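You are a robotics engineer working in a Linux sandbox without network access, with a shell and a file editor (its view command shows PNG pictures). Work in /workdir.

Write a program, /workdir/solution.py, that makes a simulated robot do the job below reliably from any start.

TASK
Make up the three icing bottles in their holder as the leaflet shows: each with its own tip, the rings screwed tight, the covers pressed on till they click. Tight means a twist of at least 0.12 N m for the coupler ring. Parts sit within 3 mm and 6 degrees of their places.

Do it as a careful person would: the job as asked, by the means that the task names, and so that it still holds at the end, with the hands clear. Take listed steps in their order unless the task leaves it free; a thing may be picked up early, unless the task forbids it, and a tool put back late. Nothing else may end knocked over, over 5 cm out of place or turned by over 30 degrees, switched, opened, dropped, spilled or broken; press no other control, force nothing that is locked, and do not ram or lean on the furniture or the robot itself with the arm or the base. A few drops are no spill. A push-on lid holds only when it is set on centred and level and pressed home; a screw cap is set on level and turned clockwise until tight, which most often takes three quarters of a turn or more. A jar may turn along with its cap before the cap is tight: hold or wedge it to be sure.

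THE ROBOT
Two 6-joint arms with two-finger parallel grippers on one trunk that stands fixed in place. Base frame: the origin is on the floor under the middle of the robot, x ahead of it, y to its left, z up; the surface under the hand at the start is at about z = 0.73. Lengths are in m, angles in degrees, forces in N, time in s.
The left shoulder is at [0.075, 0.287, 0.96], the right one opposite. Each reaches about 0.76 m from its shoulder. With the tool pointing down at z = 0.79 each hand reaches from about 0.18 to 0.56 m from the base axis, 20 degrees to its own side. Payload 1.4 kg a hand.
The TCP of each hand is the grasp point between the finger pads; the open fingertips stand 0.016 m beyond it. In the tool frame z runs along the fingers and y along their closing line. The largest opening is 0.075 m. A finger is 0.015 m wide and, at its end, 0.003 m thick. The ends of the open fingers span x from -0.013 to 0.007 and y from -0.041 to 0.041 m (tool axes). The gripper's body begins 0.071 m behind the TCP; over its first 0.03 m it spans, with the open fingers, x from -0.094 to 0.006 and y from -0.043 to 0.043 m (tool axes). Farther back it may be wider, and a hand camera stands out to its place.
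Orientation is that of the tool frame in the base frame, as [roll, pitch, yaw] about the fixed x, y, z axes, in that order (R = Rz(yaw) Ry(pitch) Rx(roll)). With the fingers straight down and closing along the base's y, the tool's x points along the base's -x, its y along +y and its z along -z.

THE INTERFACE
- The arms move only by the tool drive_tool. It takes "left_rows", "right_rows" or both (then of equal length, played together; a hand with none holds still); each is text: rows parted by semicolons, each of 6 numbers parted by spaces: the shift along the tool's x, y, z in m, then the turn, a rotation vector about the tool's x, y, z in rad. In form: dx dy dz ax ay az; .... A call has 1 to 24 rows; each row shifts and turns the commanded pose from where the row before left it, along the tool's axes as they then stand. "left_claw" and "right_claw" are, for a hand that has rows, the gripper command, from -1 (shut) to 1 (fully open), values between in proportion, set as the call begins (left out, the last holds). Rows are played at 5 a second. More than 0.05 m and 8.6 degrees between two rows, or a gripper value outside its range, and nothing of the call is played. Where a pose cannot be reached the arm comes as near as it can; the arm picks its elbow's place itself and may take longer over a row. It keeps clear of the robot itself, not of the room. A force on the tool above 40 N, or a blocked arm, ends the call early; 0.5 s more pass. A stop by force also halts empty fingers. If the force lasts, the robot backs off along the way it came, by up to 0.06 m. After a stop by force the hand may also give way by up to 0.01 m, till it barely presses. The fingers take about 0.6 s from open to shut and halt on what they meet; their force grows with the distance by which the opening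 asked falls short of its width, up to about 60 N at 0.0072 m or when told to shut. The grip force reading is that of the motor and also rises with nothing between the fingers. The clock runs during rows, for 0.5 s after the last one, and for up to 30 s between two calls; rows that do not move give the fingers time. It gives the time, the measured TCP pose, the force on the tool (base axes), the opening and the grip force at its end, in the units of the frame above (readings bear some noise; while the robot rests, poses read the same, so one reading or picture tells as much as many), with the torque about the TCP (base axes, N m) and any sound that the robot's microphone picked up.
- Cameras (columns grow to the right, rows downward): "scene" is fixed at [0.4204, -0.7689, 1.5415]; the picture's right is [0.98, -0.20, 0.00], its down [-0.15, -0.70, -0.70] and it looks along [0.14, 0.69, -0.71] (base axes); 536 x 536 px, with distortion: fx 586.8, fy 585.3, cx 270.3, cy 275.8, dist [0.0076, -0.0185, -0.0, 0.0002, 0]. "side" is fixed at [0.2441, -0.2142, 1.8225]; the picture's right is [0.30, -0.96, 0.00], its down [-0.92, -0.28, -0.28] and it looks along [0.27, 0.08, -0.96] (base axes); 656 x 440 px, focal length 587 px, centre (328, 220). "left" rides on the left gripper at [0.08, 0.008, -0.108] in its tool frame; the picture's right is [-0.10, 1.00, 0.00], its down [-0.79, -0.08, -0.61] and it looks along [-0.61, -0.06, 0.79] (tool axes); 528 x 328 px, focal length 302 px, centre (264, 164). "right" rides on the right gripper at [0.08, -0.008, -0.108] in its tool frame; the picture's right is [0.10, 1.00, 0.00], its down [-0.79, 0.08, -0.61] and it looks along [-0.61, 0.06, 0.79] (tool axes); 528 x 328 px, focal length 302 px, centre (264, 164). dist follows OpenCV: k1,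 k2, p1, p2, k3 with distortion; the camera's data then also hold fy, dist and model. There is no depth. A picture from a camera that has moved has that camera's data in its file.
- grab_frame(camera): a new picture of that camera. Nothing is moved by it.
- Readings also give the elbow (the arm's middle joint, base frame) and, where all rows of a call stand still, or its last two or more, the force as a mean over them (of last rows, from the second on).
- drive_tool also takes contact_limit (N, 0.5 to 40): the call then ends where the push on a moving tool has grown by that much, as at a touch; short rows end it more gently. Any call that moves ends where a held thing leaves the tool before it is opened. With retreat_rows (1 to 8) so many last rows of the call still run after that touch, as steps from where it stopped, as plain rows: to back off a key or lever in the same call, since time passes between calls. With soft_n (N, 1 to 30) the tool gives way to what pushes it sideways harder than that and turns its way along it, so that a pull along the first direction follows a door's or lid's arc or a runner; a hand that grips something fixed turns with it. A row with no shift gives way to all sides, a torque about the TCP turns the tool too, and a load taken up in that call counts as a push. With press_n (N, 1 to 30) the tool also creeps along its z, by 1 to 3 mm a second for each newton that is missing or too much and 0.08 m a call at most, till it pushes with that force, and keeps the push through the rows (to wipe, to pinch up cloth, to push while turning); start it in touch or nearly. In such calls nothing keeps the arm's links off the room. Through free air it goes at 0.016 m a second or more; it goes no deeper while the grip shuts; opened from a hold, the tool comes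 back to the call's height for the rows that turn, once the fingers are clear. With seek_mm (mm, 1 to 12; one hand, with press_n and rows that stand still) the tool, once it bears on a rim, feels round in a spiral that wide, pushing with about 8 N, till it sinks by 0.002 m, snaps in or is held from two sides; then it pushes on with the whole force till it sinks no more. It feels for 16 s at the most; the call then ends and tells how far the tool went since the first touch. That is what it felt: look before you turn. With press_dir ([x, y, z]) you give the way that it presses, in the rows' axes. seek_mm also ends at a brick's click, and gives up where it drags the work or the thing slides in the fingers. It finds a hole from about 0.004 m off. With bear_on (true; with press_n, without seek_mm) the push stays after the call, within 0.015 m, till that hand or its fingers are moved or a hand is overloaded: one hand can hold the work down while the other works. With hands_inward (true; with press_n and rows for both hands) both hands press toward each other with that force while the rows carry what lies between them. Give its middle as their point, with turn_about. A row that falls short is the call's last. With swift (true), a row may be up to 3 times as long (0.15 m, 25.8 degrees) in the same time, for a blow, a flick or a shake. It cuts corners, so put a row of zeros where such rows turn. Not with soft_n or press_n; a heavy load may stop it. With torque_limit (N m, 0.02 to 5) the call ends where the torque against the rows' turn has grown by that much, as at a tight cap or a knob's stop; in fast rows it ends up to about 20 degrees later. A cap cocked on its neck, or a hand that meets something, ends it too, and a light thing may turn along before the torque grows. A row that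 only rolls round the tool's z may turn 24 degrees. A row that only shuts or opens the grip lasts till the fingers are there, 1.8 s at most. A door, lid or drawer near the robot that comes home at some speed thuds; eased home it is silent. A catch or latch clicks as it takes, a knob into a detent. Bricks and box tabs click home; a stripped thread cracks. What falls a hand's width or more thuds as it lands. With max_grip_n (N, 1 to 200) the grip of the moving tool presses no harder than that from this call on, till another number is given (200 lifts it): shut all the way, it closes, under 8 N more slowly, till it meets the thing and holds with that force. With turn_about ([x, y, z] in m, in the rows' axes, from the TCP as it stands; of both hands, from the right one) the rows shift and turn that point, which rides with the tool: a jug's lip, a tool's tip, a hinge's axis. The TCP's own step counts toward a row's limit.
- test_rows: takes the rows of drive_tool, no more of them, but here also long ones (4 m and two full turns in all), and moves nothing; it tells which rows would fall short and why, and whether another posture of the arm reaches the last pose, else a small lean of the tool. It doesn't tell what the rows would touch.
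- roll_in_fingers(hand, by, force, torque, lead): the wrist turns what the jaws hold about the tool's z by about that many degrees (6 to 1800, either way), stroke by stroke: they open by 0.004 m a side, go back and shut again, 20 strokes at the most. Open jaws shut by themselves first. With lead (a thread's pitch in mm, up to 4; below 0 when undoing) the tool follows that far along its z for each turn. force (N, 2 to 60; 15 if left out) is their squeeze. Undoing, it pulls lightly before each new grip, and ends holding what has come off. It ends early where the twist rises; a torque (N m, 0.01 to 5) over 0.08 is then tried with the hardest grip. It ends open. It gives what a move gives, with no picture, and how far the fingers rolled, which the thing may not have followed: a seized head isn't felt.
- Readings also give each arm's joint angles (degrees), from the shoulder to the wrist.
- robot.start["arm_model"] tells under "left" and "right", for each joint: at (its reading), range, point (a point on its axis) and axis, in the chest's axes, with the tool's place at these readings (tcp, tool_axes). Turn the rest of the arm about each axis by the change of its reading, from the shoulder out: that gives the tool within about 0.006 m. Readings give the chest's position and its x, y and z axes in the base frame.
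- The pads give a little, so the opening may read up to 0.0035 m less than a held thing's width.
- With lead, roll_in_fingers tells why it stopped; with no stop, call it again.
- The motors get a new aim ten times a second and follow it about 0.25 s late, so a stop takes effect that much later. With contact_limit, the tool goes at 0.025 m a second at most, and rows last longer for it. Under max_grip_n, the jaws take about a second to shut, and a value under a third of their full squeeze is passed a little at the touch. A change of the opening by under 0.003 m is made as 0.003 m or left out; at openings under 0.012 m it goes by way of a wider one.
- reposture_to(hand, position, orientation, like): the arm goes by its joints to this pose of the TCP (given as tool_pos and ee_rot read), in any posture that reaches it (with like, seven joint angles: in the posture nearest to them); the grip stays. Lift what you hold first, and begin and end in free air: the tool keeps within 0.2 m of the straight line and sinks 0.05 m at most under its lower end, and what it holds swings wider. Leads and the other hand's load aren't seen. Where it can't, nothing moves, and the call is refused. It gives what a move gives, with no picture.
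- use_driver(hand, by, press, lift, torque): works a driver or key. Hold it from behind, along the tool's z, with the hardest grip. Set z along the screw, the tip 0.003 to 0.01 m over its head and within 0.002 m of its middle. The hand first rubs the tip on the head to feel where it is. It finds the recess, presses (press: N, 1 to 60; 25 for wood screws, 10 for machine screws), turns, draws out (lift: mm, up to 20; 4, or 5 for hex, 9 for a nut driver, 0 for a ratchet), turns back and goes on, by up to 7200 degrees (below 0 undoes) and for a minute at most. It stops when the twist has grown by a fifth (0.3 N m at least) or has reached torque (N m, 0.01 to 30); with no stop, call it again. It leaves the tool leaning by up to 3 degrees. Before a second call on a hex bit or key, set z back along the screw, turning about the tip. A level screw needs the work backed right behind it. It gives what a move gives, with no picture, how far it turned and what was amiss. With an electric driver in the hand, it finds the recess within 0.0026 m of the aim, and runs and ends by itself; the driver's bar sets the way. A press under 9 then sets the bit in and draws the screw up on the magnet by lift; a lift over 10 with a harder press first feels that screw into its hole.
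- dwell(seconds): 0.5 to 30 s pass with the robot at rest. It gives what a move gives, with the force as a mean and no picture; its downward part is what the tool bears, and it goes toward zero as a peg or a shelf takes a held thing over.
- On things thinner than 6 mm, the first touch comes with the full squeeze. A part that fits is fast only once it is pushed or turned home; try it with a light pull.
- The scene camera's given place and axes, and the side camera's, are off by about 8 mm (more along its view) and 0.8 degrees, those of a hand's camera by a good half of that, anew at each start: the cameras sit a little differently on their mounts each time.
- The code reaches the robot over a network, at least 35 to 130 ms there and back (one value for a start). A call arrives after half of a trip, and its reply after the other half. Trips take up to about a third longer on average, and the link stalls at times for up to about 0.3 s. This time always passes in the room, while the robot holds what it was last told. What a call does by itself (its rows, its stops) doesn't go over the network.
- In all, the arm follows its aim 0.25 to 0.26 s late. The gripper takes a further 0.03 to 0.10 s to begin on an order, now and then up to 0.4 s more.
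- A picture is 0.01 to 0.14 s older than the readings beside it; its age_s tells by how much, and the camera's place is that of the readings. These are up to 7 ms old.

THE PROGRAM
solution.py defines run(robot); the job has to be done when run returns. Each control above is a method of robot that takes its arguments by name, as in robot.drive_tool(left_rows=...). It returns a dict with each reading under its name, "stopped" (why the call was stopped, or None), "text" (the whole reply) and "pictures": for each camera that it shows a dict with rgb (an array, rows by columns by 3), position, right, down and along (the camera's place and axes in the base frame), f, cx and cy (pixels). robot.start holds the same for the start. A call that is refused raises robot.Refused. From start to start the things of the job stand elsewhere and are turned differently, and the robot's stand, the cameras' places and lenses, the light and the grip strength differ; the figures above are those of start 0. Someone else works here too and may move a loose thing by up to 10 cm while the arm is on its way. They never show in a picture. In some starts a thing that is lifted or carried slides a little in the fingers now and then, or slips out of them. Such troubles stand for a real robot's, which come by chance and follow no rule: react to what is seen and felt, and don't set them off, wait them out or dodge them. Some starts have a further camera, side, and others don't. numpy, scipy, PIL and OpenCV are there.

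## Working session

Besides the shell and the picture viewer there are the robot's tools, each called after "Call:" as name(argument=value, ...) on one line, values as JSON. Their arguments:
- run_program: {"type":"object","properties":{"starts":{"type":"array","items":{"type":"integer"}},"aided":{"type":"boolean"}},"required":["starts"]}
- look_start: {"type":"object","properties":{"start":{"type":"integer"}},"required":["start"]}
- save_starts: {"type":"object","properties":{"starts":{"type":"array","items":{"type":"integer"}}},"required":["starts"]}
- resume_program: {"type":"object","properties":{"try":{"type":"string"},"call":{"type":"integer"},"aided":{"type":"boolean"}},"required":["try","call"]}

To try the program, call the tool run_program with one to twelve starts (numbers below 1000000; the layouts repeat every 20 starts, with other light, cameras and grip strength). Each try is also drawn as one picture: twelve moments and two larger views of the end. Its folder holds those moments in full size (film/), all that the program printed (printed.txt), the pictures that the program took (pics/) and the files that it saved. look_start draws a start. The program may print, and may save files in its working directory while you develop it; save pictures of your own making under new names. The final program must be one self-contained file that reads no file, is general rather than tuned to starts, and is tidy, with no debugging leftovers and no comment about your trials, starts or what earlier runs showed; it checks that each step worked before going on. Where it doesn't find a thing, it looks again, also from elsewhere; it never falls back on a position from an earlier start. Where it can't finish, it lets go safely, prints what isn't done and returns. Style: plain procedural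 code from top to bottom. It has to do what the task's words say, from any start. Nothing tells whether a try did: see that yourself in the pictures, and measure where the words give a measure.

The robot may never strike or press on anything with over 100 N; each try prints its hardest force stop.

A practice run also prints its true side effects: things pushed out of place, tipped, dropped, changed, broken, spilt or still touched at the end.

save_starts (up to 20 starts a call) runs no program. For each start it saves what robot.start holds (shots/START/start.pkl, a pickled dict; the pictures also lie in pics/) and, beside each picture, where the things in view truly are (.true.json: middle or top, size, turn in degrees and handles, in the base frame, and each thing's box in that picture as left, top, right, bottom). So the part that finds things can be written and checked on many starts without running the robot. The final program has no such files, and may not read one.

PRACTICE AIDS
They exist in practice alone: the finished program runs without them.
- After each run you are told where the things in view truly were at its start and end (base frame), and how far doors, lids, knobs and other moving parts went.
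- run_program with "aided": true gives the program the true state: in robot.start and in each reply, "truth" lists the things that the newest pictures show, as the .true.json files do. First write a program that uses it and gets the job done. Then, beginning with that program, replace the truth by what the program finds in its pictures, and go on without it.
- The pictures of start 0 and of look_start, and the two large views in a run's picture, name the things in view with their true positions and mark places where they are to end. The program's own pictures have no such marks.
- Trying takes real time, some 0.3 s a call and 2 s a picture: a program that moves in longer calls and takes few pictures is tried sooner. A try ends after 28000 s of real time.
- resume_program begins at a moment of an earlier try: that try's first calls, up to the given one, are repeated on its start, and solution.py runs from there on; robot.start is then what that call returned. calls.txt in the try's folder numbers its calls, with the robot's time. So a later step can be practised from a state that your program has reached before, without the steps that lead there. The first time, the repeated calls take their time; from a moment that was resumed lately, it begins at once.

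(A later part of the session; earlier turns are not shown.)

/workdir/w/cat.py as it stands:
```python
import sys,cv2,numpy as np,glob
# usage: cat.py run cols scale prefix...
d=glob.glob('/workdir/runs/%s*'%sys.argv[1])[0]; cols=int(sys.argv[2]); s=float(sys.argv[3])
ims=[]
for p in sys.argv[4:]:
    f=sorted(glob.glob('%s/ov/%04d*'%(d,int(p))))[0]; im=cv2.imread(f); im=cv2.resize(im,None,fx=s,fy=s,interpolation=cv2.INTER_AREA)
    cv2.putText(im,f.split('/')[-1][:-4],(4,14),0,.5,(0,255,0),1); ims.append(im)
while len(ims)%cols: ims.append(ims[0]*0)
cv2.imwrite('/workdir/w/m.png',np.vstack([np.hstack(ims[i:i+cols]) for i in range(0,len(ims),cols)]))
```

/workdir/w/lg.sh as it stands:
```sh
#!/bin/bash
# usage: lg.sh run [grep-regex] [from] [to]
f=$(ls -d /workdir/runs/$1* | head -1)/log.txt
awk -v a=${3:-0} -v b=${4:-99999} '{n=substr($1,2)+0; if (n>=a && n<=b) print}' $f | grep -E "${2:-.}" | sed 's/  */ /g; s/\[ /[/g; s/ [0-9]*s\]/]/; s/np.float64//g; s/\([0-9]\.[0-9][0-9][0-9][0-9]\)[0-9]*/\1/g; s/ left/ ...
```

```bash
cd /workdir; for r in 424 425 426 427 428 429 430 431 432 433 434 435; do echo "== $r"; W=150 w/lg.sh 053_start$r "FAULT at|TROUBLE|search \(" | grep -v "look search" | uniq -f1 | head -24; done 2>&1 | cut -c1-140
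```

```text
== 424
[180] FAULT at 0.97 [539.5 -53.5 882.7] yaw 10.1 lean 0.6
[183] TROUBLE the black tip slipped out
== 425
[39] FAULT at 0.51 [494.5 190.8 843.4] yaw 8.7 lean 1.0
[42] TROUBLE the yellow bottle slipped out
[48] search (4) yb est [497. 189.5 793.5] lean 0.0 true-est [-0. -0.5 -0.5] yaw -80.0 tilt 0
[247] FAULT at 0.47 [461. -68. 824.] yaw 4.1 lean 0.6
[250] TROUBLE the silver tip slipped out
[257] search (5) st est [458.6 -70.6 758.9] lean 0.0 true-est [0.4 -0.4 0.1] yaw -89.0 tilt 0
[262] TROUBLE the silver tip is not where it was
[366] FAULT at 0.78 [547.4 -96.6 897.9] yaw 7.2 lean 0.6
[369] TROUBLE the ring 3 slipped out
[373] search (4) r3 est [545.4 -152.4 746. ] lean 180.0 true-est [0.6 -0.6 -0. ] yaw 160.0 tilt 180
[410] search (4) r3 est [359.3 -140.3 748.6] lean 90.0 true-est [0.7 -0.7 -0.6] yaw -46.0 tilt 90
[461] search (4) r3 est [324.9 150.6 737.9] lean 0.0 true-est [0.1 -0.6 0.1] yaw -1.0 tilt 0
[580] FAULT at 0.51 [473.8 -91.7 878.8] yaw 10.8 lean 1.5
[583] TROUBLE the ring 1 slipped out
[590] search (5) r1 est [428.5 -78.9 756.6] lean 90.0 true-est [0.5 -1.1 -0.6] yaw 12.0 tilt 90
[632] search (4) r1 est [323.9 -159.6 737.8] lean 0.0 true-est [0.1 0.6 0.2] yaw 0.0 tilt 0
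== 426
[40] FAULT at 0.67 [506.3 95.5 835.6] yaw 5.4 lean 0.8
[43] TROUBLE the yellow bottle slipped out
[49] search (4) yb est [509.4 101.4 838.5] lean 0.0 true-est [-0.4 -0.4 0.5] yaw -85.0 tilt 0
[451] FAULT at 0.57 [467.2 -24.6 866.7] yaw 17.6 lean 0.1
[454] TROUBLE the ring 3 slipped out
[461] search (5) r3 est [470.7 -19.5 745.9] lean 0.0 true-est [0.3 0.5 0.1] yaw -163.0 tilt 0
[601] FAULT at 0.50 [464.8 -103.3 849.2] yaw 19.7 lean 0.4
[604] TROUBLE the cover 3 slipped out
[609] search (3) c3 est [532.2 -182.5 747.8] lean 0.0 true-est [0.8 -0.5 0.2] yaw 171.0 tilt 0
== 427
[86] FAULT at 0.32 [552.2 216.8 820.3] yaw -9.5 lean 0.3
[89] TROUBLE the green bottle slipped out
[95] search (4) gb est [543.4 218. 793.4] lean 0.0 true-est [-0.4 -0. -0.4] yaw -99.0 tilt 0
[194] FAULT at 0.58 [524. -127.6 865.4] yaw 2.6 lean 0.5
[197] TROUBLE the black tip slipped out
[203] search (4) bt est [526.6 -123.6 758.8] lean 0.0 true-est [0.4 -0.4 0.2] yaw -88.0 tilt 0
[264] FAULT at 0.85 [517.7 10.5 873.8] yaw 8.8 lean 0.3
[267] TROUBLE the silver tip slipped out
[273] search (4) st est [427.2 -52.6 746.7] lean 104.0 true-est [0.8 -0.4 0.3] yaw -98.0 tilt 103
[312] search (4) st est [316.3 154.1 738.8] lean 104.0 true-est [0.7 -0.1 0.2] yaw -37.0 tilt 103
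[353] search (4) st est [317.2 151.6 750.9] lean 0.0 true-est [0.8 -0.6 0.1] yaw 70.0 tilt 0
[405] FAULT at 0.60 [553.3 -43.9 914.4] yaw -3.9 lean 0.4
[408] TROUBLE the gold tip slipped out
[414] search (6) gt est [632.8 -60.7 746.6] lean 104.0 true-est [0.2 0.7 0.4] yaw 141.0 tilt 103
[449] search (4) gt est [317.5 -132. 738.6] lean 104.0 true-est [0.5 -0. 0.4] yaw 153.0 tilt 103
[489] search (4) gt est [315.6 155.7 750.8] lean 0.0 true-est [0.4 -0.7 0.2] yaw -106.0 tilt 0
[588] TROUBLE the ring 1 is not where it was
[656] FAULT at 0.42 [464.2 -139.1 873. ] yaw 7.0 lean 0.3
[659] TROUBLE the ring 2 slipped out
[666] search (5) r2 est [460.1 -133.8 745.7] lean 0.0 true-est [-0.1 -0.2 0.3] yaw -174.0 tilt 0
== 428
[449] FAULT at 0.28 [443.3 -170.5 806.3] yaw 4.3 lean 1.2
[452] TROUBLE the ring 1 slipped out
[459] search (5) r1 est [453.2 -158.3 745.9] lean 0.0 true-est [-0.2 0.3 0.1] yaw -177.0 tilt 0
[527] FAULT at 0.87 [531.1 -65.6 932.6] yaw 18.5 lean 0.3
[530] TROUBLE the cover 3 slipped out
[534] search (4) c3 est [591.7 -138.5 747.6] lean 180.0 true-est [2.3 -0.5 0.4] yaw 117.0 tilt 180
[573] search (4) c3 est [327.3 -149.1 740. ] lean 90.0 true-est [0.7 1.1 0. ] yaw -178.0 tilt 91
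[612] search (4) c3 est [328.6 -150.4 739.9] lean 0.0 true-est [0.4 0.4 0.1] yaw 163.0 tilt 0
[672] FAULT at 0.84 [526.8 -17.9 935. ] yaw 25.8 lean 0.3
[675] TROUBLE the cover 1 slipped out
[679] search (4) c1 est [529.9 -11.4 792.6] lean 180.0 true-est [0.1 0.4 1.4] yaw -154.0 tilt 0
[681] TROUBLE no hand can get at the cover 1
== 429
[87] FAULT at 0.22 [541.9 232.2 790.5] yaw -9.1 lean 0.0
[90] TROUBLE the green bottle slipped out
[96] search (4) gb est [541. 235.6 793.5] lean 0.0 true-est [-0. -0.6 -0.5] yaw -99.0 tilt 0
[196] FAULT at 0.45 [514.5 -156.5 847.7] yaw -0.1 lean 0.2
[199] TROUBLE the black tip slipped out
[205] search (4) bt est [548. -130.6 746.8] lean 104.0 true-est [2. -0.4 0.2] yaw -47.0 tilt 103
[240] search (4) bt est [324. -134.9 738.9] lean 104.0 true-est [0. -1.1 0.1] yaw 38.0 tilt 103
[281] search (4) bt est [323.5 157.2 750.9] lean 0.0 true-est [0.5 -0.2 0.1] yaw -74.0 tilt 0
[329] FAULT at 0.47 [435.7 -90.7 832.9] yaw 2.4 lean 0.6
[332] TROUBLE the silver tip slipped out
[339] search (5) st est [439.4 -89.9 758.9] lean 0.0 true-est [0.6 -0.1 0.1] yaw -88.0 tilt 0
[395] FAULT at 0.87 [535.8 84.2 914.8] yaw 17.9 lean 0.6
[398] TROUBLE the gold tip slipped out
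[409] search (11) gt est [657.9 90.4 738.8] lean 104.0 true-est [-2.9 -0.4 5.2] yaw 89.0 tilt 88
[411] TROUBLE no hand can get at the gold tip
== 430
[247] FAULT at 0.65 [566. -28.9 917.5] yaw -4.5 lean 0.3
[250] TROUBLE the gold tip slipped out
[257] search (7) gt est [652.4 -79.8 738.7] lean 104.0 true-est [0.6 0.8 0.3] yaw 19.0 tilt 103
[259] TROUBLE no hand can get at the gold tip
== 431
[204] TROUBLE the silver tip is not where it was
[268] FAULT at 0.28 [594.3 -157.6 859.8] yaw -0.1 lean 1.0
[271] TROUBLE the gold tip slipped out
[277] search (4) gt est [597.3 -151.5 758.7] lean 0.0 true-est [-1.3 -0.5 0.3] yaw -90.0 tilt 0
[561] TROUBLE the ring 1 does not go onto its seat
[566] TROUBLE no free way for the L hand
== 432
[480] FAULT at 0.52 [572.2 -194.3 858.8] yaw 8.5 lean 0.3
[483] TROUBLE the cover 1 slipped out
[488] search (3) c1 est [568.2 -192.3 747.7] lean 0.0 true-est [-0.2 -0.7 0.3] yaw -172.0 tilt 0
[542] FAULT at 0.68 [527.3 -99.2 921.5] yaw 18.2 lean 0.4
[545] TROUBLE the cover 3 slipped out
[548] search (3) c3 est [556.6 -249.2 747.6] lean 180.0 true-est [0.4 -0.8 0.4] yaw 136.0 tilt 180
[585] search (4) c3 est [317.3 -153.3 740. ] lean 90.0 true-est [0.7 0.3 -0. ] yaw -179.0 tilt 91
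[623] search (4) c3 est [319.7 -157.1 739.9] lean 0.0 true-est [0.3 1.1 0.1] yaw -160.0 tilt 0
[680] FAULT at 0.92 [501.9 88.7 924.7] yaw 40.4 lean 0.3
[683] TROUBLE the cover 2 slipped out
[688] search (5) c2 est [499.8 92. 792.8] lean 0.0 true-est [-0.8 -1. 1.2] yaw -140.0 tilt 0
== 433
[81] FAULT at 0.21 [535.9 242.4 788.9] yaw -8.0 lean 0.4
[84] TROUBLE the green bottle slipped out
[90] search (4) gb est [533.6 237.8 793.4] lean 0.0 true-est [5.4 -1.8 -0.4] yaw -99.0 tilt 0
[276] FAULT at 0.94 [530.3 122.6 916.6] yaw 20.2 lean 0.6
[279] TROUBLE the gold tip slipped out
[289] search (10) gt est [629.8 117.7 746.8] lean 104.0 true-est [-97.8 -1.7 121.2] yaw -71.0 tilt 0
[294] TROUBLE the gold tip is not where it was
== 434
[394] FAULT at 0.52 [475.3 -31.4 861.6] yaw 15.0 lean 0.9
[397] TROUBLE the ring 1 slipped out
[404] search (5) r1 est [454. -62.8 746. ] lean 180.0 true-est [0. -0.2 -0. ] yaw -154.0 tilt 180
[450] search (4) r1 est [324.4 -138.4 748.6] lean 90.0 true-est [0.6 -0.6 -0.6] yaw 179.0 tilt 90
[490] search (4) r1 est [318.9 160.1 738. ] lean 0.0 true-est [0.1 -1.1 0. ] yaw -143.0 tilt 0
[555] FAULT at 0.87 [538.4 -76.3 910.9] yaw 17.9 lean 0.3
[558] TROUBLE the cover 3 slipped out
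[562] search (4) c3 est [582. -129.9 747.5] lean 180.0 true-est [-0. -0.1 0.5] yaw -178.0 tilt 180
[602] search (4) c3 est [322.7 -154.8 739.9] lean 90.0 true-est [0.3 -0.2 0.1] yaw -177.0 tilt 91
[647] search (4) c3 est [324.2 -156. 739.8] lean 0.0 true-est [-0.2 1. 0.2] yaw 106.0 tilt 0
== 435
[39] FAULT at 0.69 [506.2 91. 834.5] yaw 5.0 lean 1.0
[42] TROUBLE the yellow bottle slipped out
[48] search (4) yb est [512.2 100.7 838.5] lean 0.0 true-est [-1.2 -0.7 0.5] yaw -89.0 tilt 0
[296] FAULT at 0.61 [544. -52. 915.9] yaw 9.0 lean 0.6
[299] TROUBLE the gold tip slipped out
[307] search (8) gt est [693.9 85.2 738.8] lean 104.0 true-est [1.1 -1.2 0.2] yaw 99.0 tilt 103
[309] TROUBLE no hand can get at the gold tip
```

```bash
cd /workdir && W=250 w/lg.sh 053_start431 . 470 570 | cut -c1-250
```

```text
[479] lower (16) bearing -0.3 L at [521.3 115.2 860.8] yaw -20.3 lean 135.8 miss [0.7 0.3 0.9] [-0.1 -0.1 0.3] lag [1.3 -0.2 -0.3] [-0.1 0.1 -0. ] F [0.9, -0.5, -0.1] w 35.3 g 11.2
[480] look put L [0.1 0.7 0.9] [0. -0. 0.1] ho:73 r2:76 r3:83 yb:71 bt:72 gb:74 st:66 pb:34 gt:66 r1:68 2.3s
[480] r1 est [539.2 112.7 853.4] lean 3.7 true-est [-1.2 1.3 1.6] yaw -163.0 tilt 4
[481] look put R [-0.1 -1.2 -1.1] [0. 0.1 -0.1] bo:83 st:64 pb:12 gt:63 r1:62 5.7s
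[481] r1 est [538.6 113.1 854. ] lean 3.0 true-est [-0.6 0.9 1. ] yaw -163.0 tilt 4
[481] is_on (0) ring 1 False [5.2 -3.2 0.8] [0.9 2.6 31.9]
[483] look put L [0.2 0. 0.1] [-0. -0. 0.] ho:77 bo:80 r2:74 r3:77 yb:78 bt:76 gb:75 st:84 pb:15 gt:5 r1:58 5.0s
[483] r1 est [526.1 117.7 884.4] lean 6.7 true-est [-1.1 1.3 3.6] yaw -163.0 tilt 3
[484] look put R [-0.1 -1.2 -1. ] [0. 0. -0.] bo:71 st:72 pb:6 gt:9 r1:28 7.2s
[484] r1 est [525.9 117.8 884.4] lean 6.8 true-est [-0.9 1.2 3.6] yaw -163.0 tilt 3
[488] settle (4) L at [513.8 119.2 908.9] yaw -20.0 lean 129.0 miss [0.6 0.3 -0.4] [-0.1 0.2 -0. ] lag [10.2 -4.2 16.9] [-1.4 -3.1 -0.2] F [0.4, 0.3, -1.7] w 35.3 g 11.1
[506] lower (18) bearing 18.7 L at [519.1 117.7 890.9] yaw -20.0 lean 127.8 miss [-4.7 1.9 -29.4] [0.4 1.3 0. ] lag [-13.2 2.5 -19.2] [0.5 4.4 -0.1] F [-0.7, 0.6, 3.2] w 35.3 g 11.0
[507] look put L [0.6 -0.7 2. ] [-0.2 -0.1 -0.1] ho:80 r2:78 r3:78 yb:65 bt:77 gb:76 st:74 pb:5 gt:5 r1:71 3.7s
[507] r1 est [540.2 113. 885.7] lean 0.6 true-est [-3.2 2. 3.3] yaw -163.0 tilt 6
[508] look put R [-0.3 -1.1 -1. ] [0. 0. -0.1] bo:69 st:69 pb:17 gt:23 r1:26 6.5s
[508] r1 est [540.2 113. 885.6] lean 0.6 true-est [-3.2 2. 3.4] yaw -163.0 tilt 6
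[508] is_on (0) ring 1 False [7.4 -3.4 32.5] [0.1 -0.7 31.4]
[510] look put L [-0.6 -0.8 -0.3] [0.1 0.2 -0.2] ho:78 r2:76 r3:80 yb:72 bt:66 gb:76 st:87 pb:12 gt:4 r1:64 3.5s
[510] r1 est [520.1 119.7 884.8] lean 4.4 true-est [-0.1 1.3 4.2] yaw -163.0 tilt 7
[511] look put R [-0.2 -1.1 -1. ] [0. 0. -0.1] bo:73 st:71 pb:9 gt:9 r1:33 7.6s
[511] r1 est [520.5 119.5 884.7] lean 4.4 true-est [-0.5 1.5 4.3] yaw -163.0 tilt 7
[516] settle (5) L at [512.6 120.5 908.6] yaw -19.9 lean 127.0 miss [0.6 -0.2 -0.4] [0. -0. -0.1] lag [12.1 -3.8 17.6] [-1.4 -3.2 -0. ] F [1.3, -0.4, -3.8] w 35.3 g 11.5
[534] lower (18) bearing 17.3 L at [517. 120.7 890. ] yaw -19.8 lean 126.1 miss [-3.9 -0.4 -28.8] [0.3 0.9 -0.2] lag [-12.1 -0.2 -17.8] [0.2 4.1 -0.4] F [-3.1, 1.1, 1.0] w 35.3 g 11.1
[535] look put L [1. -2.4 1.9] [-0.1 -0.1 -0. ] ho:73 r2:77 r3:70 yb:66 bt:66 gb:61 st:69 pb:9 gt:6 r1:70 1.9s
[535] r1 est [538. 114.4 885.1] lean 0.9 true-est [-3. 3.6 3.9] yaw -162.0 tilt 9
[536] look put R [-0.4 -0.8 -0.9] [-0. 0. -0.] bo:69 st:75 pb:13 gt:14 r1:17 4.8s
[536] r1 est [537.9 114.5 885.2] lean 1.0 true-est [-2.9 3.5 3.8] yaw -162.0 tilt 9
[536] is_on (0) ring 1 False [5.2 -2. 32.1] [-0.8 -1.1 31.6]
[538] look put L [-0.6 -0.2 -0.4] [0.1 0.2 -0.2] ho:86 r2:77 r3:80 yb:71 bt:64 gb:76 st:85 pb:3 gt:4 r1:60 2.4s
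[538] r1 est [518. 121.8 886. ] lean 3.8 true-est [3. 0.2 4. ] yaw -163.0 tilt 8
[539] look put R [-0.3 -1. -0.8] [-0. -0. -0.] bo:69 st:72 pb:8 gt:10 r1:35 6.1s
[539] r1 est [517.7 121.8 885.7] lean 4.0 true-est [3.3 0.2 4.3] yaw -163.0 tilt 8
[543] settle (4) L at [520.2 117.5 908.7] yaw -19.9 lean 126.3 miss [0.3 0.1 -0.6] [0.1 0. -0.1] lag [11.6 -4.1 12.6] [-1.2 -2.9 -0.1] F [-1.2, -0.1, -1.0] w 35.3 g 10.8
[559] lower (16) bearing 18.0 L at [524.9 116.4 891.7] yaw -19.7 lean 125.3 miss [-4.3 1.2 -30.7] [0.4 1. -0.3] lag [-12. 1.5 -18.5] [1.2 3.8 -0.6] F [-2.0, 1.2, 2.3] w 35.3 g 11.1
[560] look put L [0.7 -0.2 2. ] [-0.3 -0.1 0.2] r2:86 r3:79 yb:75 bt:66 gb:74 st:72 pb:5 gt:4 r1:73 1.8s
[560] r1 est [542.2 113.6 887.4] lean 1.5 true-est [0.8 1.4 3.6] yaw -162.0 tilt 9
[561] look put R [-0.4 -0.9 -0.8] [-0. 0. -0.1] bo:73 st:75 pb:3 gt:15 r1:22 5.1s
[561] r1 est [542.2 113.6 887.4] lean 1.5 true-est [0.8 1.4 3.6] yaw -162.0 tilt 9
[561] is_on (0) ring 1 False [9.6 -3. 34.2] [-1.1 -1.5 31.7]
[561] TROUBLE the ring 1 does not go onto its seat
[564] look set_down L [-0.5 -0.3 -0.6] [0.2 0.1 -0.2] r2:71 r3:75 yb:73 bt:64 gb:57 st:81 pb:1 gt:4 r1:53 1.7s
[564] r1 est [531.2 117.7 910.4] lean 1.4 true-est [0.8 1.3 3.6] yaw -162.0 tilt 9
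[564] plan_set_down (0) [320. 150. 749.6] yaw -90.0 lean 135.0 load [318.5 135.6 732.5] yaw -39.9 lean 7.6
[564] recall L [-8. 3.3 -15.1] [1.1 2.5 -0.1]
[566] TROUBLE no free way for the L hand
[568] find (0) holder beat 0.30 -> {} ho est [532. 35. 761.] lean 0.0 true-est [-0. 0. -0.] yaw -90.0 tilt 0
[568] find (0) cover 1 beat 0.19 -> {} c1 est [447. -285.3 747.7] lean 0.0 true-est [-0. 0.3 0.3] yaw 180.0 tilt 0
[568] find (0) cover 2 beat 0.17 -> {} c2 est [521.9 -285.3 747.7] lean 0.0 true-est [0.1 0.3 0.3] yaw 180.0 tilt 0
[568] look set_down L [-0.4 -0.3 0.4] [0.1 0.1 0.1] ho:15 bo:16 r2:64 r3:77 c1:3 c2:2 yb:68 bt:78 gb:75 st:81 r1:22 3.0s
[568] r1 est [391.9 97.6 866.6] lean 19.2 true-est [-0.9 0.4 7.4] yaw 121.0 tilt 34
[568] plan_set_down (0) [320. 150. 749.5] yaw -90.0 lean 135.0 load [318.5 135.5 732.4] yaw -40.0 lean 7.4
[569] TROUBLE no free way for the L hand
[569] END
```

```bash
cd /workdir && W=250 w/lg.sh 053_start431 . 435 480 | cut -c1-250; python3 w/cat.py 053_start431 2 0.75 $(ls runs/053_start431/ov | awk -F_ '$1>=455 && $1<=484 {print $1}' | tail -8)
```

```text
[435] look check_seated L [-0.2 -0.4 0.3] [-0. -0. -0.] ho:62 bo:83 r1:69 r2:59 r3:75 c1:92 c2:93 yb:77 gb:59 st:84 gt:56 2.5s
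[435] r3 est [531.1 35.6 852.6] lean 0.2 true-est [-0.1 0.4 0.4] yaw -169.0 tilt 0
[435] check_seated (2) ring 3 [0.1 -0.1 -0.6] [0.1 -0. 0. ]
[435] PART ring 1 cp 435
[437] plan_carry (0) ring 1 ('left', '[435.1 -215.6 754.7] yaw -50.0 lean 135.0', -20)
[441] look take L [0.2 0.9 -1.1] [0.1 -0. 0.2] bo:87 r1:89 c1:92 c2:92 c3:92 0.9s
[441] r1 est [447.2 -220.6 745.8] lean 0.0 true-est [-0.2 0.6 0.2] yaw 180.0 tilt 0
[443] look take L [0.2 0.1 0.1] [-0. -0. 0.1] bo:83 r1:80 c1:94 c2:92 0.7s
[443] r1 est [447.1 -220.7 745.8] lean 0.0 true-est [-0.1 0.7 0.2] yaw 180.0 tilt 0
[447] settle (3) L at [435.1 -216. 754.9] yaw -50.0 lean 135.0 miss [-0. 0.4 -0.2] [-0.1 0. 0. ] lag [-1.9 -1.3 -4.5] [0.1 0.4 -0.2] F [-0.1, 0.5, 1.4] w 60.2 g 0.0
[448] set_jaws (1) L at [434.8 -217. 754.1] yaw -50.0 lean 134.8 lag [-1.6 -0.3 -3.6] [0.2 0.6 -0.2] F [0.4, 0.1, 1.5] w 36.7 g 9.6
[449] set_jaws (1) L at [434.8 -217. 754.1] yaw -50.0 lean 134.8 lag [-1.6 -0.3 -3.6] [0.2 0.6 -0.2] F [0.1, 0.4, 0.5] w 36.7 g 9.7
[451] look take L [-0.1 -0.1 -0.5] [0. 0. -0.] bo:83 c1:92 c2:92 c3:94 r1:86 1.4s
[451] r1 est [445.5 -220.1 756.7] lean 0.4 true-est [-0.5 0.1 0.3] yaw 180.0 tilt 0
[454] look put L [-0.8 -1.5 1.1] [-0.2 0. -0.2] ho:63 bo:83 r2:80 r3:77 yb:77 bt:64 gb:57 st:79 pb:76 gt:58 r1:76 3.1s
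[454] r1 est [528.9 114.8 913. ] lean 0.5 true-est [-0.9 0.2 1. ] yaw -150.0 tilt 0
[455] watch (1) [476.6 -13.5 977. ] yaw 64.3 lean 129.8
[456] look check_seated L [0.3 -0.3 0.2] [0. -0.1 -0. ] bo:85 r2:77 r3:76 yb:75 bt:65 gb:59 st:83 pb:74 gt:60 r1:76 1.2s
[456] r1 est [528.9 114.9 913.1] lean 0.6 true-est [-0.9 0.1 0.9] yaw -150.0 tilt 0
[457] look check_seated R [-0.2 -1.4 -1.1] [-0.3 0.1 -0. ] bo:81 st:48 pb:59 gt:70 r1:57 2.4s
[457] r1 est [530.6 114.3 914.5] lean 0.2 true-est [-2.6 0.7 -0.5] yaw -150.0 tilt 0
[457] check_seated (2) gold tip [0.9 0. 0.4] [-0.2 -0.3 0. ]
[459] look put L [-0. -0.7 0.5] [0. -0.1 -0. ] ho:79 bo:79 r2:75 r3:75 yb:71 bt:62 gb:66 st:79 pb:59 gt:67 r1:75 1.4s
[459] r1 est [532.6 115.3 905.5] lean 0.1 true-est [-1.6 0.7 0.5] yaw -150.0 tilt 0
[460] look put R [-0.6 -1.2 -1. ] [0. 0.1 -0.1] bo:81 st:65 pb:73 gt:79 r1:63 2.9s
[460] r1 est [532.4 115.4 905.8] lean 0.3 true-est [-1.4 0.6 0.2] yaw -150.0 tilt 0
[463] settle (3) L at [522. 116.2 908.1] yaw -19.9 lean 135.7 miss [0.1 -0.7 0.6] [-0. -0. -0.1] lag [1.9 0. -0.8] [0.1 0.2 -0.2] F [-1.3, -0.2, -0.6] w 36.7 g 9.6
[479] lower (16) bearing -0.3 L at [521.3 115.2 860.8] yaw -20.3 lean 135.8 miss [0.7 0.3 0.9] [-0.1 -0.1 0.3] lag [1.3 -0.2 -0.3] [-0.1 0.1 -0. ] F [0.9, -0.5, -0.1] w 35.3 g 11.2
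[480] look put L [0.1 0.7 0.9] [0. -0. 0.1] ho:73 r2:76 r3:83 yb:71 bt:72 gb:74 st:66 pb:34 gt:66 r1:68 2.3s
[480] r1 est [539.2 112.7 853.4] lean 3.7 true-est [-1.2 1.3 1.6] yaw -163.0 tilt 4
```

View /workdir/w/m.png

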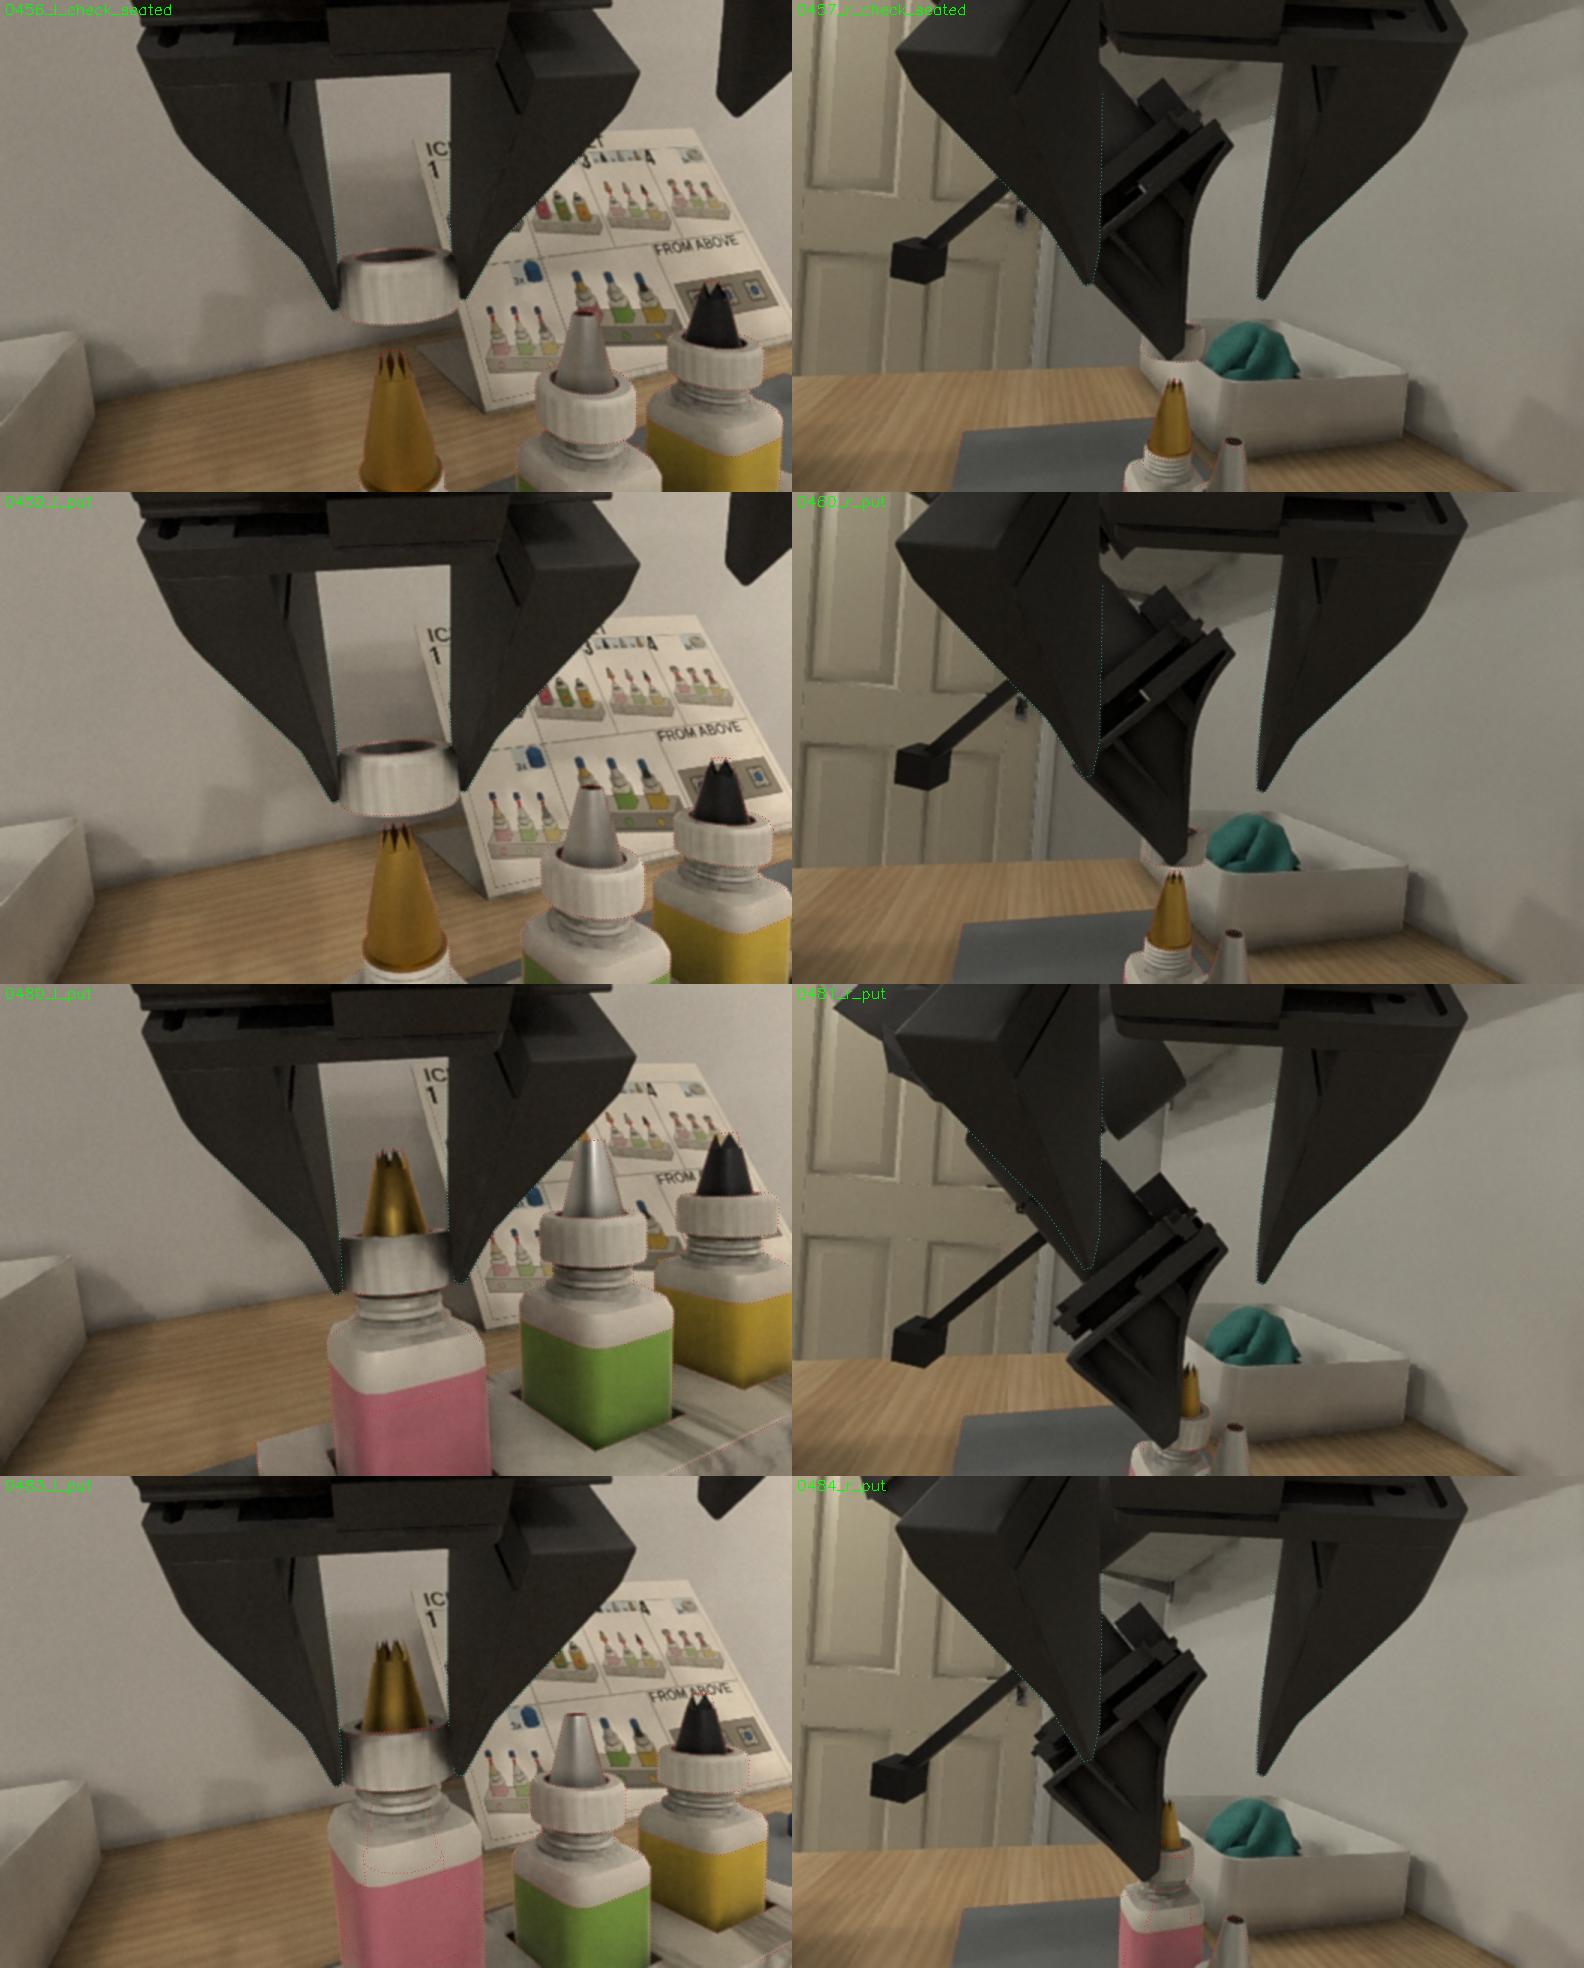

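```bash
cd /workdir && grep -H "is_on" runs/04[1-9]*/log.txt runs/05*/log.txt | sed 's/runs\///; s/\/log.txt:/ /; s/  */ /g' | grep False | cut -c1-130; echo; grep -h "is_on.*True" runs/049*/log.txt runs/053*/log.txt | python3 -c "
import sys,re,numpy as np,collections
d=collections.defaultdict(list)
for l in sys.stdin:
    k=[x for x in ('bottle','tip','ring','cover') if x in l][0]
    v=[float(x) for x in re.findall(r'-?\d+\.\d*',l.split('True')[1])]
    d[k].append(v)
for k,v in d.items():
    v=np.array(v); print(k,len(v),'xy max %.1f p90 %.1f'%(np.hypot(v[:,0],v[:,1]).max(),np.percentile(np.hypot(v[:,0],v[:,1]),90)),'z',np.percentile(v[:,2],[0,10,50,90,100]).round(1),'tilt max %.1f'%np.hypot(v[:,3],v[:,4]).max())
"
```

```text
049_start420 [244 395s] is_on (0) silver tip False [ 2.5 -0.3 10.3] [2.9 3.1 9.4]
049_start420 [261 413s] is_on (0) silver tip False [ 4.4 -2.6 11.9] [-0.2 -0.5 10.1]
049_start420 [275 427s] is_on (0) silver tip False [ 1.5 -1.9 11.1] [ 3.6 5.2 10.7]
049_start420 [292 444s] is_on (0) silver tip False [ 6.1 -3.7 11.9] [-0.8 -1.6 11.2]
049_start422 [269 438s] is_on (0) silver tip False [ 2.9 -1.3 13.6] [ 4.5 7.2 11. ]
049_start422 [285 453s] is_on (0) silver tip False [ 2.2 -2.1 14.9] [ 4.2 5.7 10.6]
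049_start422 [301 469s] is_on (0) silver tip False [ 0.9 -1.1 15. ] [-0.3 -0.8 12.6]
049_start422 [321 487s] is_on (0) silver tip False [ 3.4 -1.8 5.7] [-0.2 -0.5 12.6]
049_start422 [724 1148s] is_on (0) ring 1 False [0.6 0.1 1.5] [-0.1 -0.1 -0.2]
049_start423 [453 757s] is_on (0) ring 3 False [1.4 1.3 3.8] [ 0.3 -0.1 -11.3]
049_start423 [484 790s] is_on (0) ring 3 False [1.4 1.1 3.6] [ 0.6 -0.5 -11.5]
049_start423 [515 823s] is_on (0) ring 3 False [-0.4 0.3 3.8] [ 0.4 -0.4 -11.6]
049_start423 [543 852s] is_on (0) ring 3 False [ 3.1 1.6 13.5] [ 0.3 -0.6 -11.8]
053_start426 [353 543s] is_on (0) ring 2 False [0.7 2. 2.6] [-0. -0.3 9.9]
053_start428 [398 599s] is_on (0) ring 3 False [2.7 1.6 2.3] [ 0.2 0.1 11.1]
053_start431 [481 746s] is_on (0) ring 1 False [ 5.2 -3.2 0.8] [ 0.9 2.6 31.9]
053_start431 [508 776s] is_on (0) ring 1 False [ 7.4 -3.4 32.5] [ 0.1 -0.7 31.4]
053_start431 [536 807s] is_on (0) ring 1 False [ 5.2 -2. 32.1] [-0.8 -1.1 31.6]
053_start431 [561 835s] is_on (0) ring 1 False [ 9.6 -3. 34.2] [-1.1 -1.5 31.7]

bottle 71 xy max 2.5 p90 1.6 z [-0.7 -0.5 -0.2  0.7  1.4] tilt max 0.8
tip 59 xy max 3.8 p90 1.5 z [0.1 0.4 0.6 0.8 2. ] tilt max 2.6
ring 45 xy max 2.2 p90 1.0 z [-1.3 -0.7 -0.4  1.1  1.4] tilt max 0.8
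cover 37 xy max 2.3 p90 1.7 z [-0.3 -0.2  0.   0.5  1. ] tilt max 0.7
```

```bash
cd /workdir && W=190 w/lg.sh 049_start423 "est|settle|lower|is_on|PART|TROUBLE" 420 545 | grep -v "^\[[0-9]*\] find\|\] look" | cut -c1-190 | head -50; echo; W=190 w/lg.sh 053_start426 "est|settle|lower|is_on|PART|TROUBLE" 325 390 | grep -v "^\[[0-9]*\] find\|\] look"| tail -22;  echo; W=190 w/lg.sh 053_start428 "est|settle|lower|is_on|PART|TROUBLE" 370 435 | grep -v "^\[[0-9]*\] find\|\] look" | tail -20
```

```text
[420] r3 est [531. -44.5 907.8] lean 0.1 true-est [-3. -1.5 1.2] yaw -124.0 tilt 179
[422] r3 est [531.1 -44.4 907.5] lean 0.2 true-est [-3.1 -1.6 1.5] yaw -124.0 tilt 179
[423] r3 est [528.3 -45.7 908.6] lean 1.3 true-est [-0.3 -0.3 0.4] yaw -124.0 tilt 179
[425] r3 est [531.6 -45.4 901.9] lean 1.8 true-est [-0.6 0.4 0.1] yaw -125.0 tilt 179
[426] r3 est [531.6 -45.4 901.8] lean 1.7 true-est [-0.6 0.4 0.2] yaw -125.0 tilt 179
[428] settle (2) R at [520. -45. 907.8] yaw 20.0 lean 154.0 miss [0.1 0.5 1.4] [0.3 -0.1 -0. ] lag [1.1 0. 6.3] [0.9 -0.6 -0.1] F [0.5, -0.3, -0.3] w 35.4 g 15.0
[451] lower (23) bearing 17.8 R at [520.9 -43.8 865.9] yaw 20.1 lean 153.7 miss [-0.8 -0.7 -3.7] [-0.1 0. -0.1] lag [-1.8 -2.8 -18.1] [-0.4 1.5 0.1] F [-0.9, -0.4, 7.7] w 35.4 g 14.9
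[452] r3 est [532.7 -44.4 856.9] lean 0.1 true-est [0.3 0.4 0.1] yaw -124.0 tilt 179
[453] r3 est [532.9 -44.4 856.9] lean 0.1 true-est [0.1 0.4 0.1] yaw -124.0 tilt 179
[453] is_on (0) ring 3 False [1.4 1.3 3.8] [0.3 -0.1 -11.3]
[455] r3 est [530.6 -46.6 896.2] lean 1.3 true-est [-0.6 -0.4 -0.2] yaw -125.0 tilt 179
[456] r3 est [530.9 -46.6 895.8] lean 1.3 true-est [-0.9 -0.4 0.2] yaw -125.0 tilt 179
[459] settle (3) R at [519.8 -44.8 908.6] yaw 19.7 lean 153.6 miss [-0.1 0.3 0.8] [0. -0. 0.3] lag [1.1 0.1 4.5] [0.5 -0.4 0.3] F [2.1, 1.1, 0.6] w 35.4 g 15.5
[482] lower (23) bearing 17.6 R at [520.7 -43.9 866.4] yaw 20.0 lean 152.9 miss [-1. -0.6 -4. ] [-0.3 0.6 -0. ] lag [-3.8 -2.8 -17.9] [-1. 1.9 -0.1] F [0.7, 0.0, 5.8] w 35.4 g 15.3
[483] r3 est [532.9 -44.5 856.6] lean 0.6 true-est [0.1 -0.5 0.4] yaw -124.0 tilt 179
[484] r3 est [532.8 -44.6 856.7] lean 0.6 true-est [0.2 -0.4 0.3] yaw -124.0 tilt 179
[484] is_on (0) ring 3 False [1.4 1.1 3.6] [0.6 -0.5 -11.5]
[486] r3 est [532. -45.8 896.5] lean 1.0 true-est [-0. -0.2 -0.5] yaw -125.0 tilt 180
[487] r3 est [532.2 -45.8 896.3] lean 0.9 true-est [-0.2 -0.2 -0.3] yaw -125.0 tilt 180
[490] settle (3) R at [517.4 -45.2 909.4] yaw 20.1 lean 153.1 miss [0.3 -0.1 -0.1] [-0.1 0.3 -0.1] lag [1.6 1.2 4.9] [0.7 -0.3 0.2] F [0.3, 0.1, 0.3] w 35.4 g 14.9
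[513] lower (23) bearing 17.5 R at [519.1 -44.4 866.2] yaw 20.0 lean 152.8 miss [-1.4 -1. -3.9] [-0.2 0.5 0. ] lag [-4.5 -3. -17.8] [-0.7 1.8 -0.1] F [-0.3, -0.7, 6.4] w 35.4 g 15.5
[514] r3 est [531.2 -45.3 856.8] lean 0.6 true-est [-0.2 -0.7 0.2] yaw -124.0 tilt 179
[515] r3 est [531. -45.4 856.8] lean 0.5 true-est [0. -0.6 0.2] yaw -124.0 tilt 179
[515] is_on (0) ring 3 False [-0.4 0.3 3.8] [0.4 -0.4 -11.6]
[517] r3 est [531.2 -46.1 897.3] lean 0.8 true-est [-0.2 0.1 -0.3] yaw -124.0 tilt 179
[518] r3 est [531.5 -46. 897. ] lean 0.9 true-est [-0.5 0. 0. ] yaw -124.0 tilt 179
[522] settle (4) R at [521.7 -43.8 908.7] yaw 20.0 lean 153.1 miss [-0.3 -0.3 0.7] [-0.1 0. 0. ] lag [1.1 0.2 6.8] [0.8 -0.5 0. ] F [-4.5, -2.2, -1.0] w 35.4 g 15.1
[541] lower (19) bearing 17.0 R at [522.4 -43.3 876. ] yaw 19.9 lean 152.8 miss [-1.1 -0.8 -13.5] [-0.2 0.4 0.1] lag [-2.7 -2.4 -17.3] [-0.3 1.7 -0.1] F [-0.6, -0.7, 5.5] w 35.4 g 15.2
[542] r3 est [534.6 -44.1 866.6] lean 0.5 true-est [-0.6 0.1 0.4] yaw -124.0 tilt 179
[543] r3 est [534.5 -44.1 866.6] lean 0.5 true-est [-0.5 0.1 0.4] yaw -124.0 tilt 179
[543] is_on (0) ring 3 False [3.1 1.6 13.5] [0.3 -0.6 -11.8]
[543] TROUBLE the ring 3 does not go onto its seat

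[351] lower (33) bearing 16.3 R at [517.5 -56.2 864.2] yaw 19.9 lean 154.9 miss [-1.1 -0.1 -1.1] [-0.2 0.3 0.1] lag [-8.3 -5.1 -16.9] [-1.4 2.8 -0.1] F [1.0, -0.1, 3.9] w 36.5 g 15.0
[352] r2 est [532.5 -45.1 855.6] lean 0.2 true-est [-0.5 0.1 0.4] yaw -170.0 tilt 0
[353] r2 est [532.3 -45.2 855.7] lean 0.2 true-est [-0.3 0.2 0.3] yaw -170.0 tilt 0
[353] is_on (0) ring 2 False [0.7 2. 2.6] [-0. -0.3 9.9]
[355] r2 est [530.6 -46.6 900.8] lean 0.5 true-est [-0.6 0.6 0.2] yaw -170.0 tilt 0
[356] r2 est [530.8 -46.5 900.3] lean 0.6 true-est [-0.8 -0.5 0.7] yaw -170.0 tilt 0
[357] settle (1) R at [516. -56.4 909.6] yaw 20.1 lean 155.4 miss [0.4 -0.1 0.6] [0.3 -0.2 -0.1] lag [1.1 -0.7 2.8] [0.5 -0.4 -0.1] F [1.3, 0.5, 0.4] w 36.5 g 15.2
[375] lower (18) bearing 1.5 R at [515.8 -56.9 862.1] yaw 19.9 lean 155.3 miss [0.7 0.5 1.1] [0.2 -0.2 0.1] lag [0.7 -0.7 -2.1] [0.2 0.2 -0.1] F [-4.1, -1.9, -1.7] w 36.5 g 15.2
[376] r2 est [531. -47.2 853.6] lean 0.4 true-est [-0. 0.2 0.4] yaw -170.0 tilt 0
[377] r2 est [530.9 -47.2 853.1] lean 0.8 true-est [0.1 0.2 -0.1] yaw -170.0 tilt 0
[377] is_on (0) ring 2 True [-0.7 -0.2 0. ] [-0.4 0.6 10.1]
[381] r2 est [531. -47.2 852.9] lean 0.1 true-est [-0. 0.2 0.1] yaw -170.0 tilt 0
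[382] r2 est [531.1 -47.1 852.7] lean 0.3 true-est [-0.1 0.1 0.3] yaw -170.0 tilt 0
[382] PART ring 1 cp 382
[387] r1 est [521.8 -220.1 745.9] lean 0.0 true-est [0.2 0.1 0.1] yaw 180.0 tilt 0
[389] r1 est [521.7 -220.2 745.9] lean 0.0 true-est [0.3 0.2 0.1] yaw 180.0 tilt 0

[396] lower (27) bearing 16.6 R at [524.6 24.9 865.8] yaw 19.9 lean 144.8 miss [-1.8 -0.7 -2.1] [-0.2 0.1 0.1] lag [-7.8 -5.5 -17. ] [-1.5 2.3 0.2] F [-3.1, -1.0, 3.4] w 36.4 g 13.6
[397] r3 est [536.7 36.7 855. ] lean 0.2 true-est [-1.7 -0.7 1. ] yaw -170.0 tilt 0
[398] r3 est [535.1 36. 855.5] lean 0.4 true-est [-0.1 -0. 0.5] yaw -170.0 tilt 0
[398] is_on (0) ring 3 False [2.7 1.6 2.3] [0.2 0.1 11.1]
[400] r3 est [533.9 34. 899.2] lean 1.3 true-est [-0.9 0. 0.8] yaw -170.0 tilt 1
[401] r3 est [533.6 33.9 899.1] lean 1.4 true-est [-0.6 0.1 0.9] yaw -170.0 tilt 1
[405] settle (4) R at [522.2 24.5 910.2] yaw 20.0 lean 144.1 miss [0.3 -0.4 0.3] [0. 0.1 -0. ] lag [-0.5 1.2 6.2] [0.7 -0.5 0.2] F [0.8, 0.0, -0.1] w 36.4 g 13.7
[426] lower (21) bearing 3.7 R at [522. 23.1 863.5] yaw 20.0 lean 144.4 miss [0.5 1. 0.1] [0.1 -0.2 -0. ] lag [-1.1 -0.8 -4.1] [-0.1 0.3 -0.1] F [-1.8, -1.2, 1.0] w 36.4 g 13.6
[427] r3 est [532.1 34.3 852.8] lean 0.6 true-est [-0.1 -0.3 0.2] yaw -169.0 tilt 1
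[428] r3 est [532.3 34.4 852.6] lean 0.7 true-est [-0.3 -0.4 0.4] yaw -169.0 tilt 1
[428] is_on (0) ring 3 True [-0.1 -0.1 -0.6] [-0.1 0.4 11.4]
[432] r3 est [531.4 33.7 852.8] lean 0.2 true-est [-0.4 0.3 0.2] yaw -169.0 tilt 0
[433] r3 est [531.6 33.8 852.6] lean 0.1 true-est [-0.6 0.2 0.4] yaw -169.0 tilt 0
[433] PART ring 1 cp 433
```

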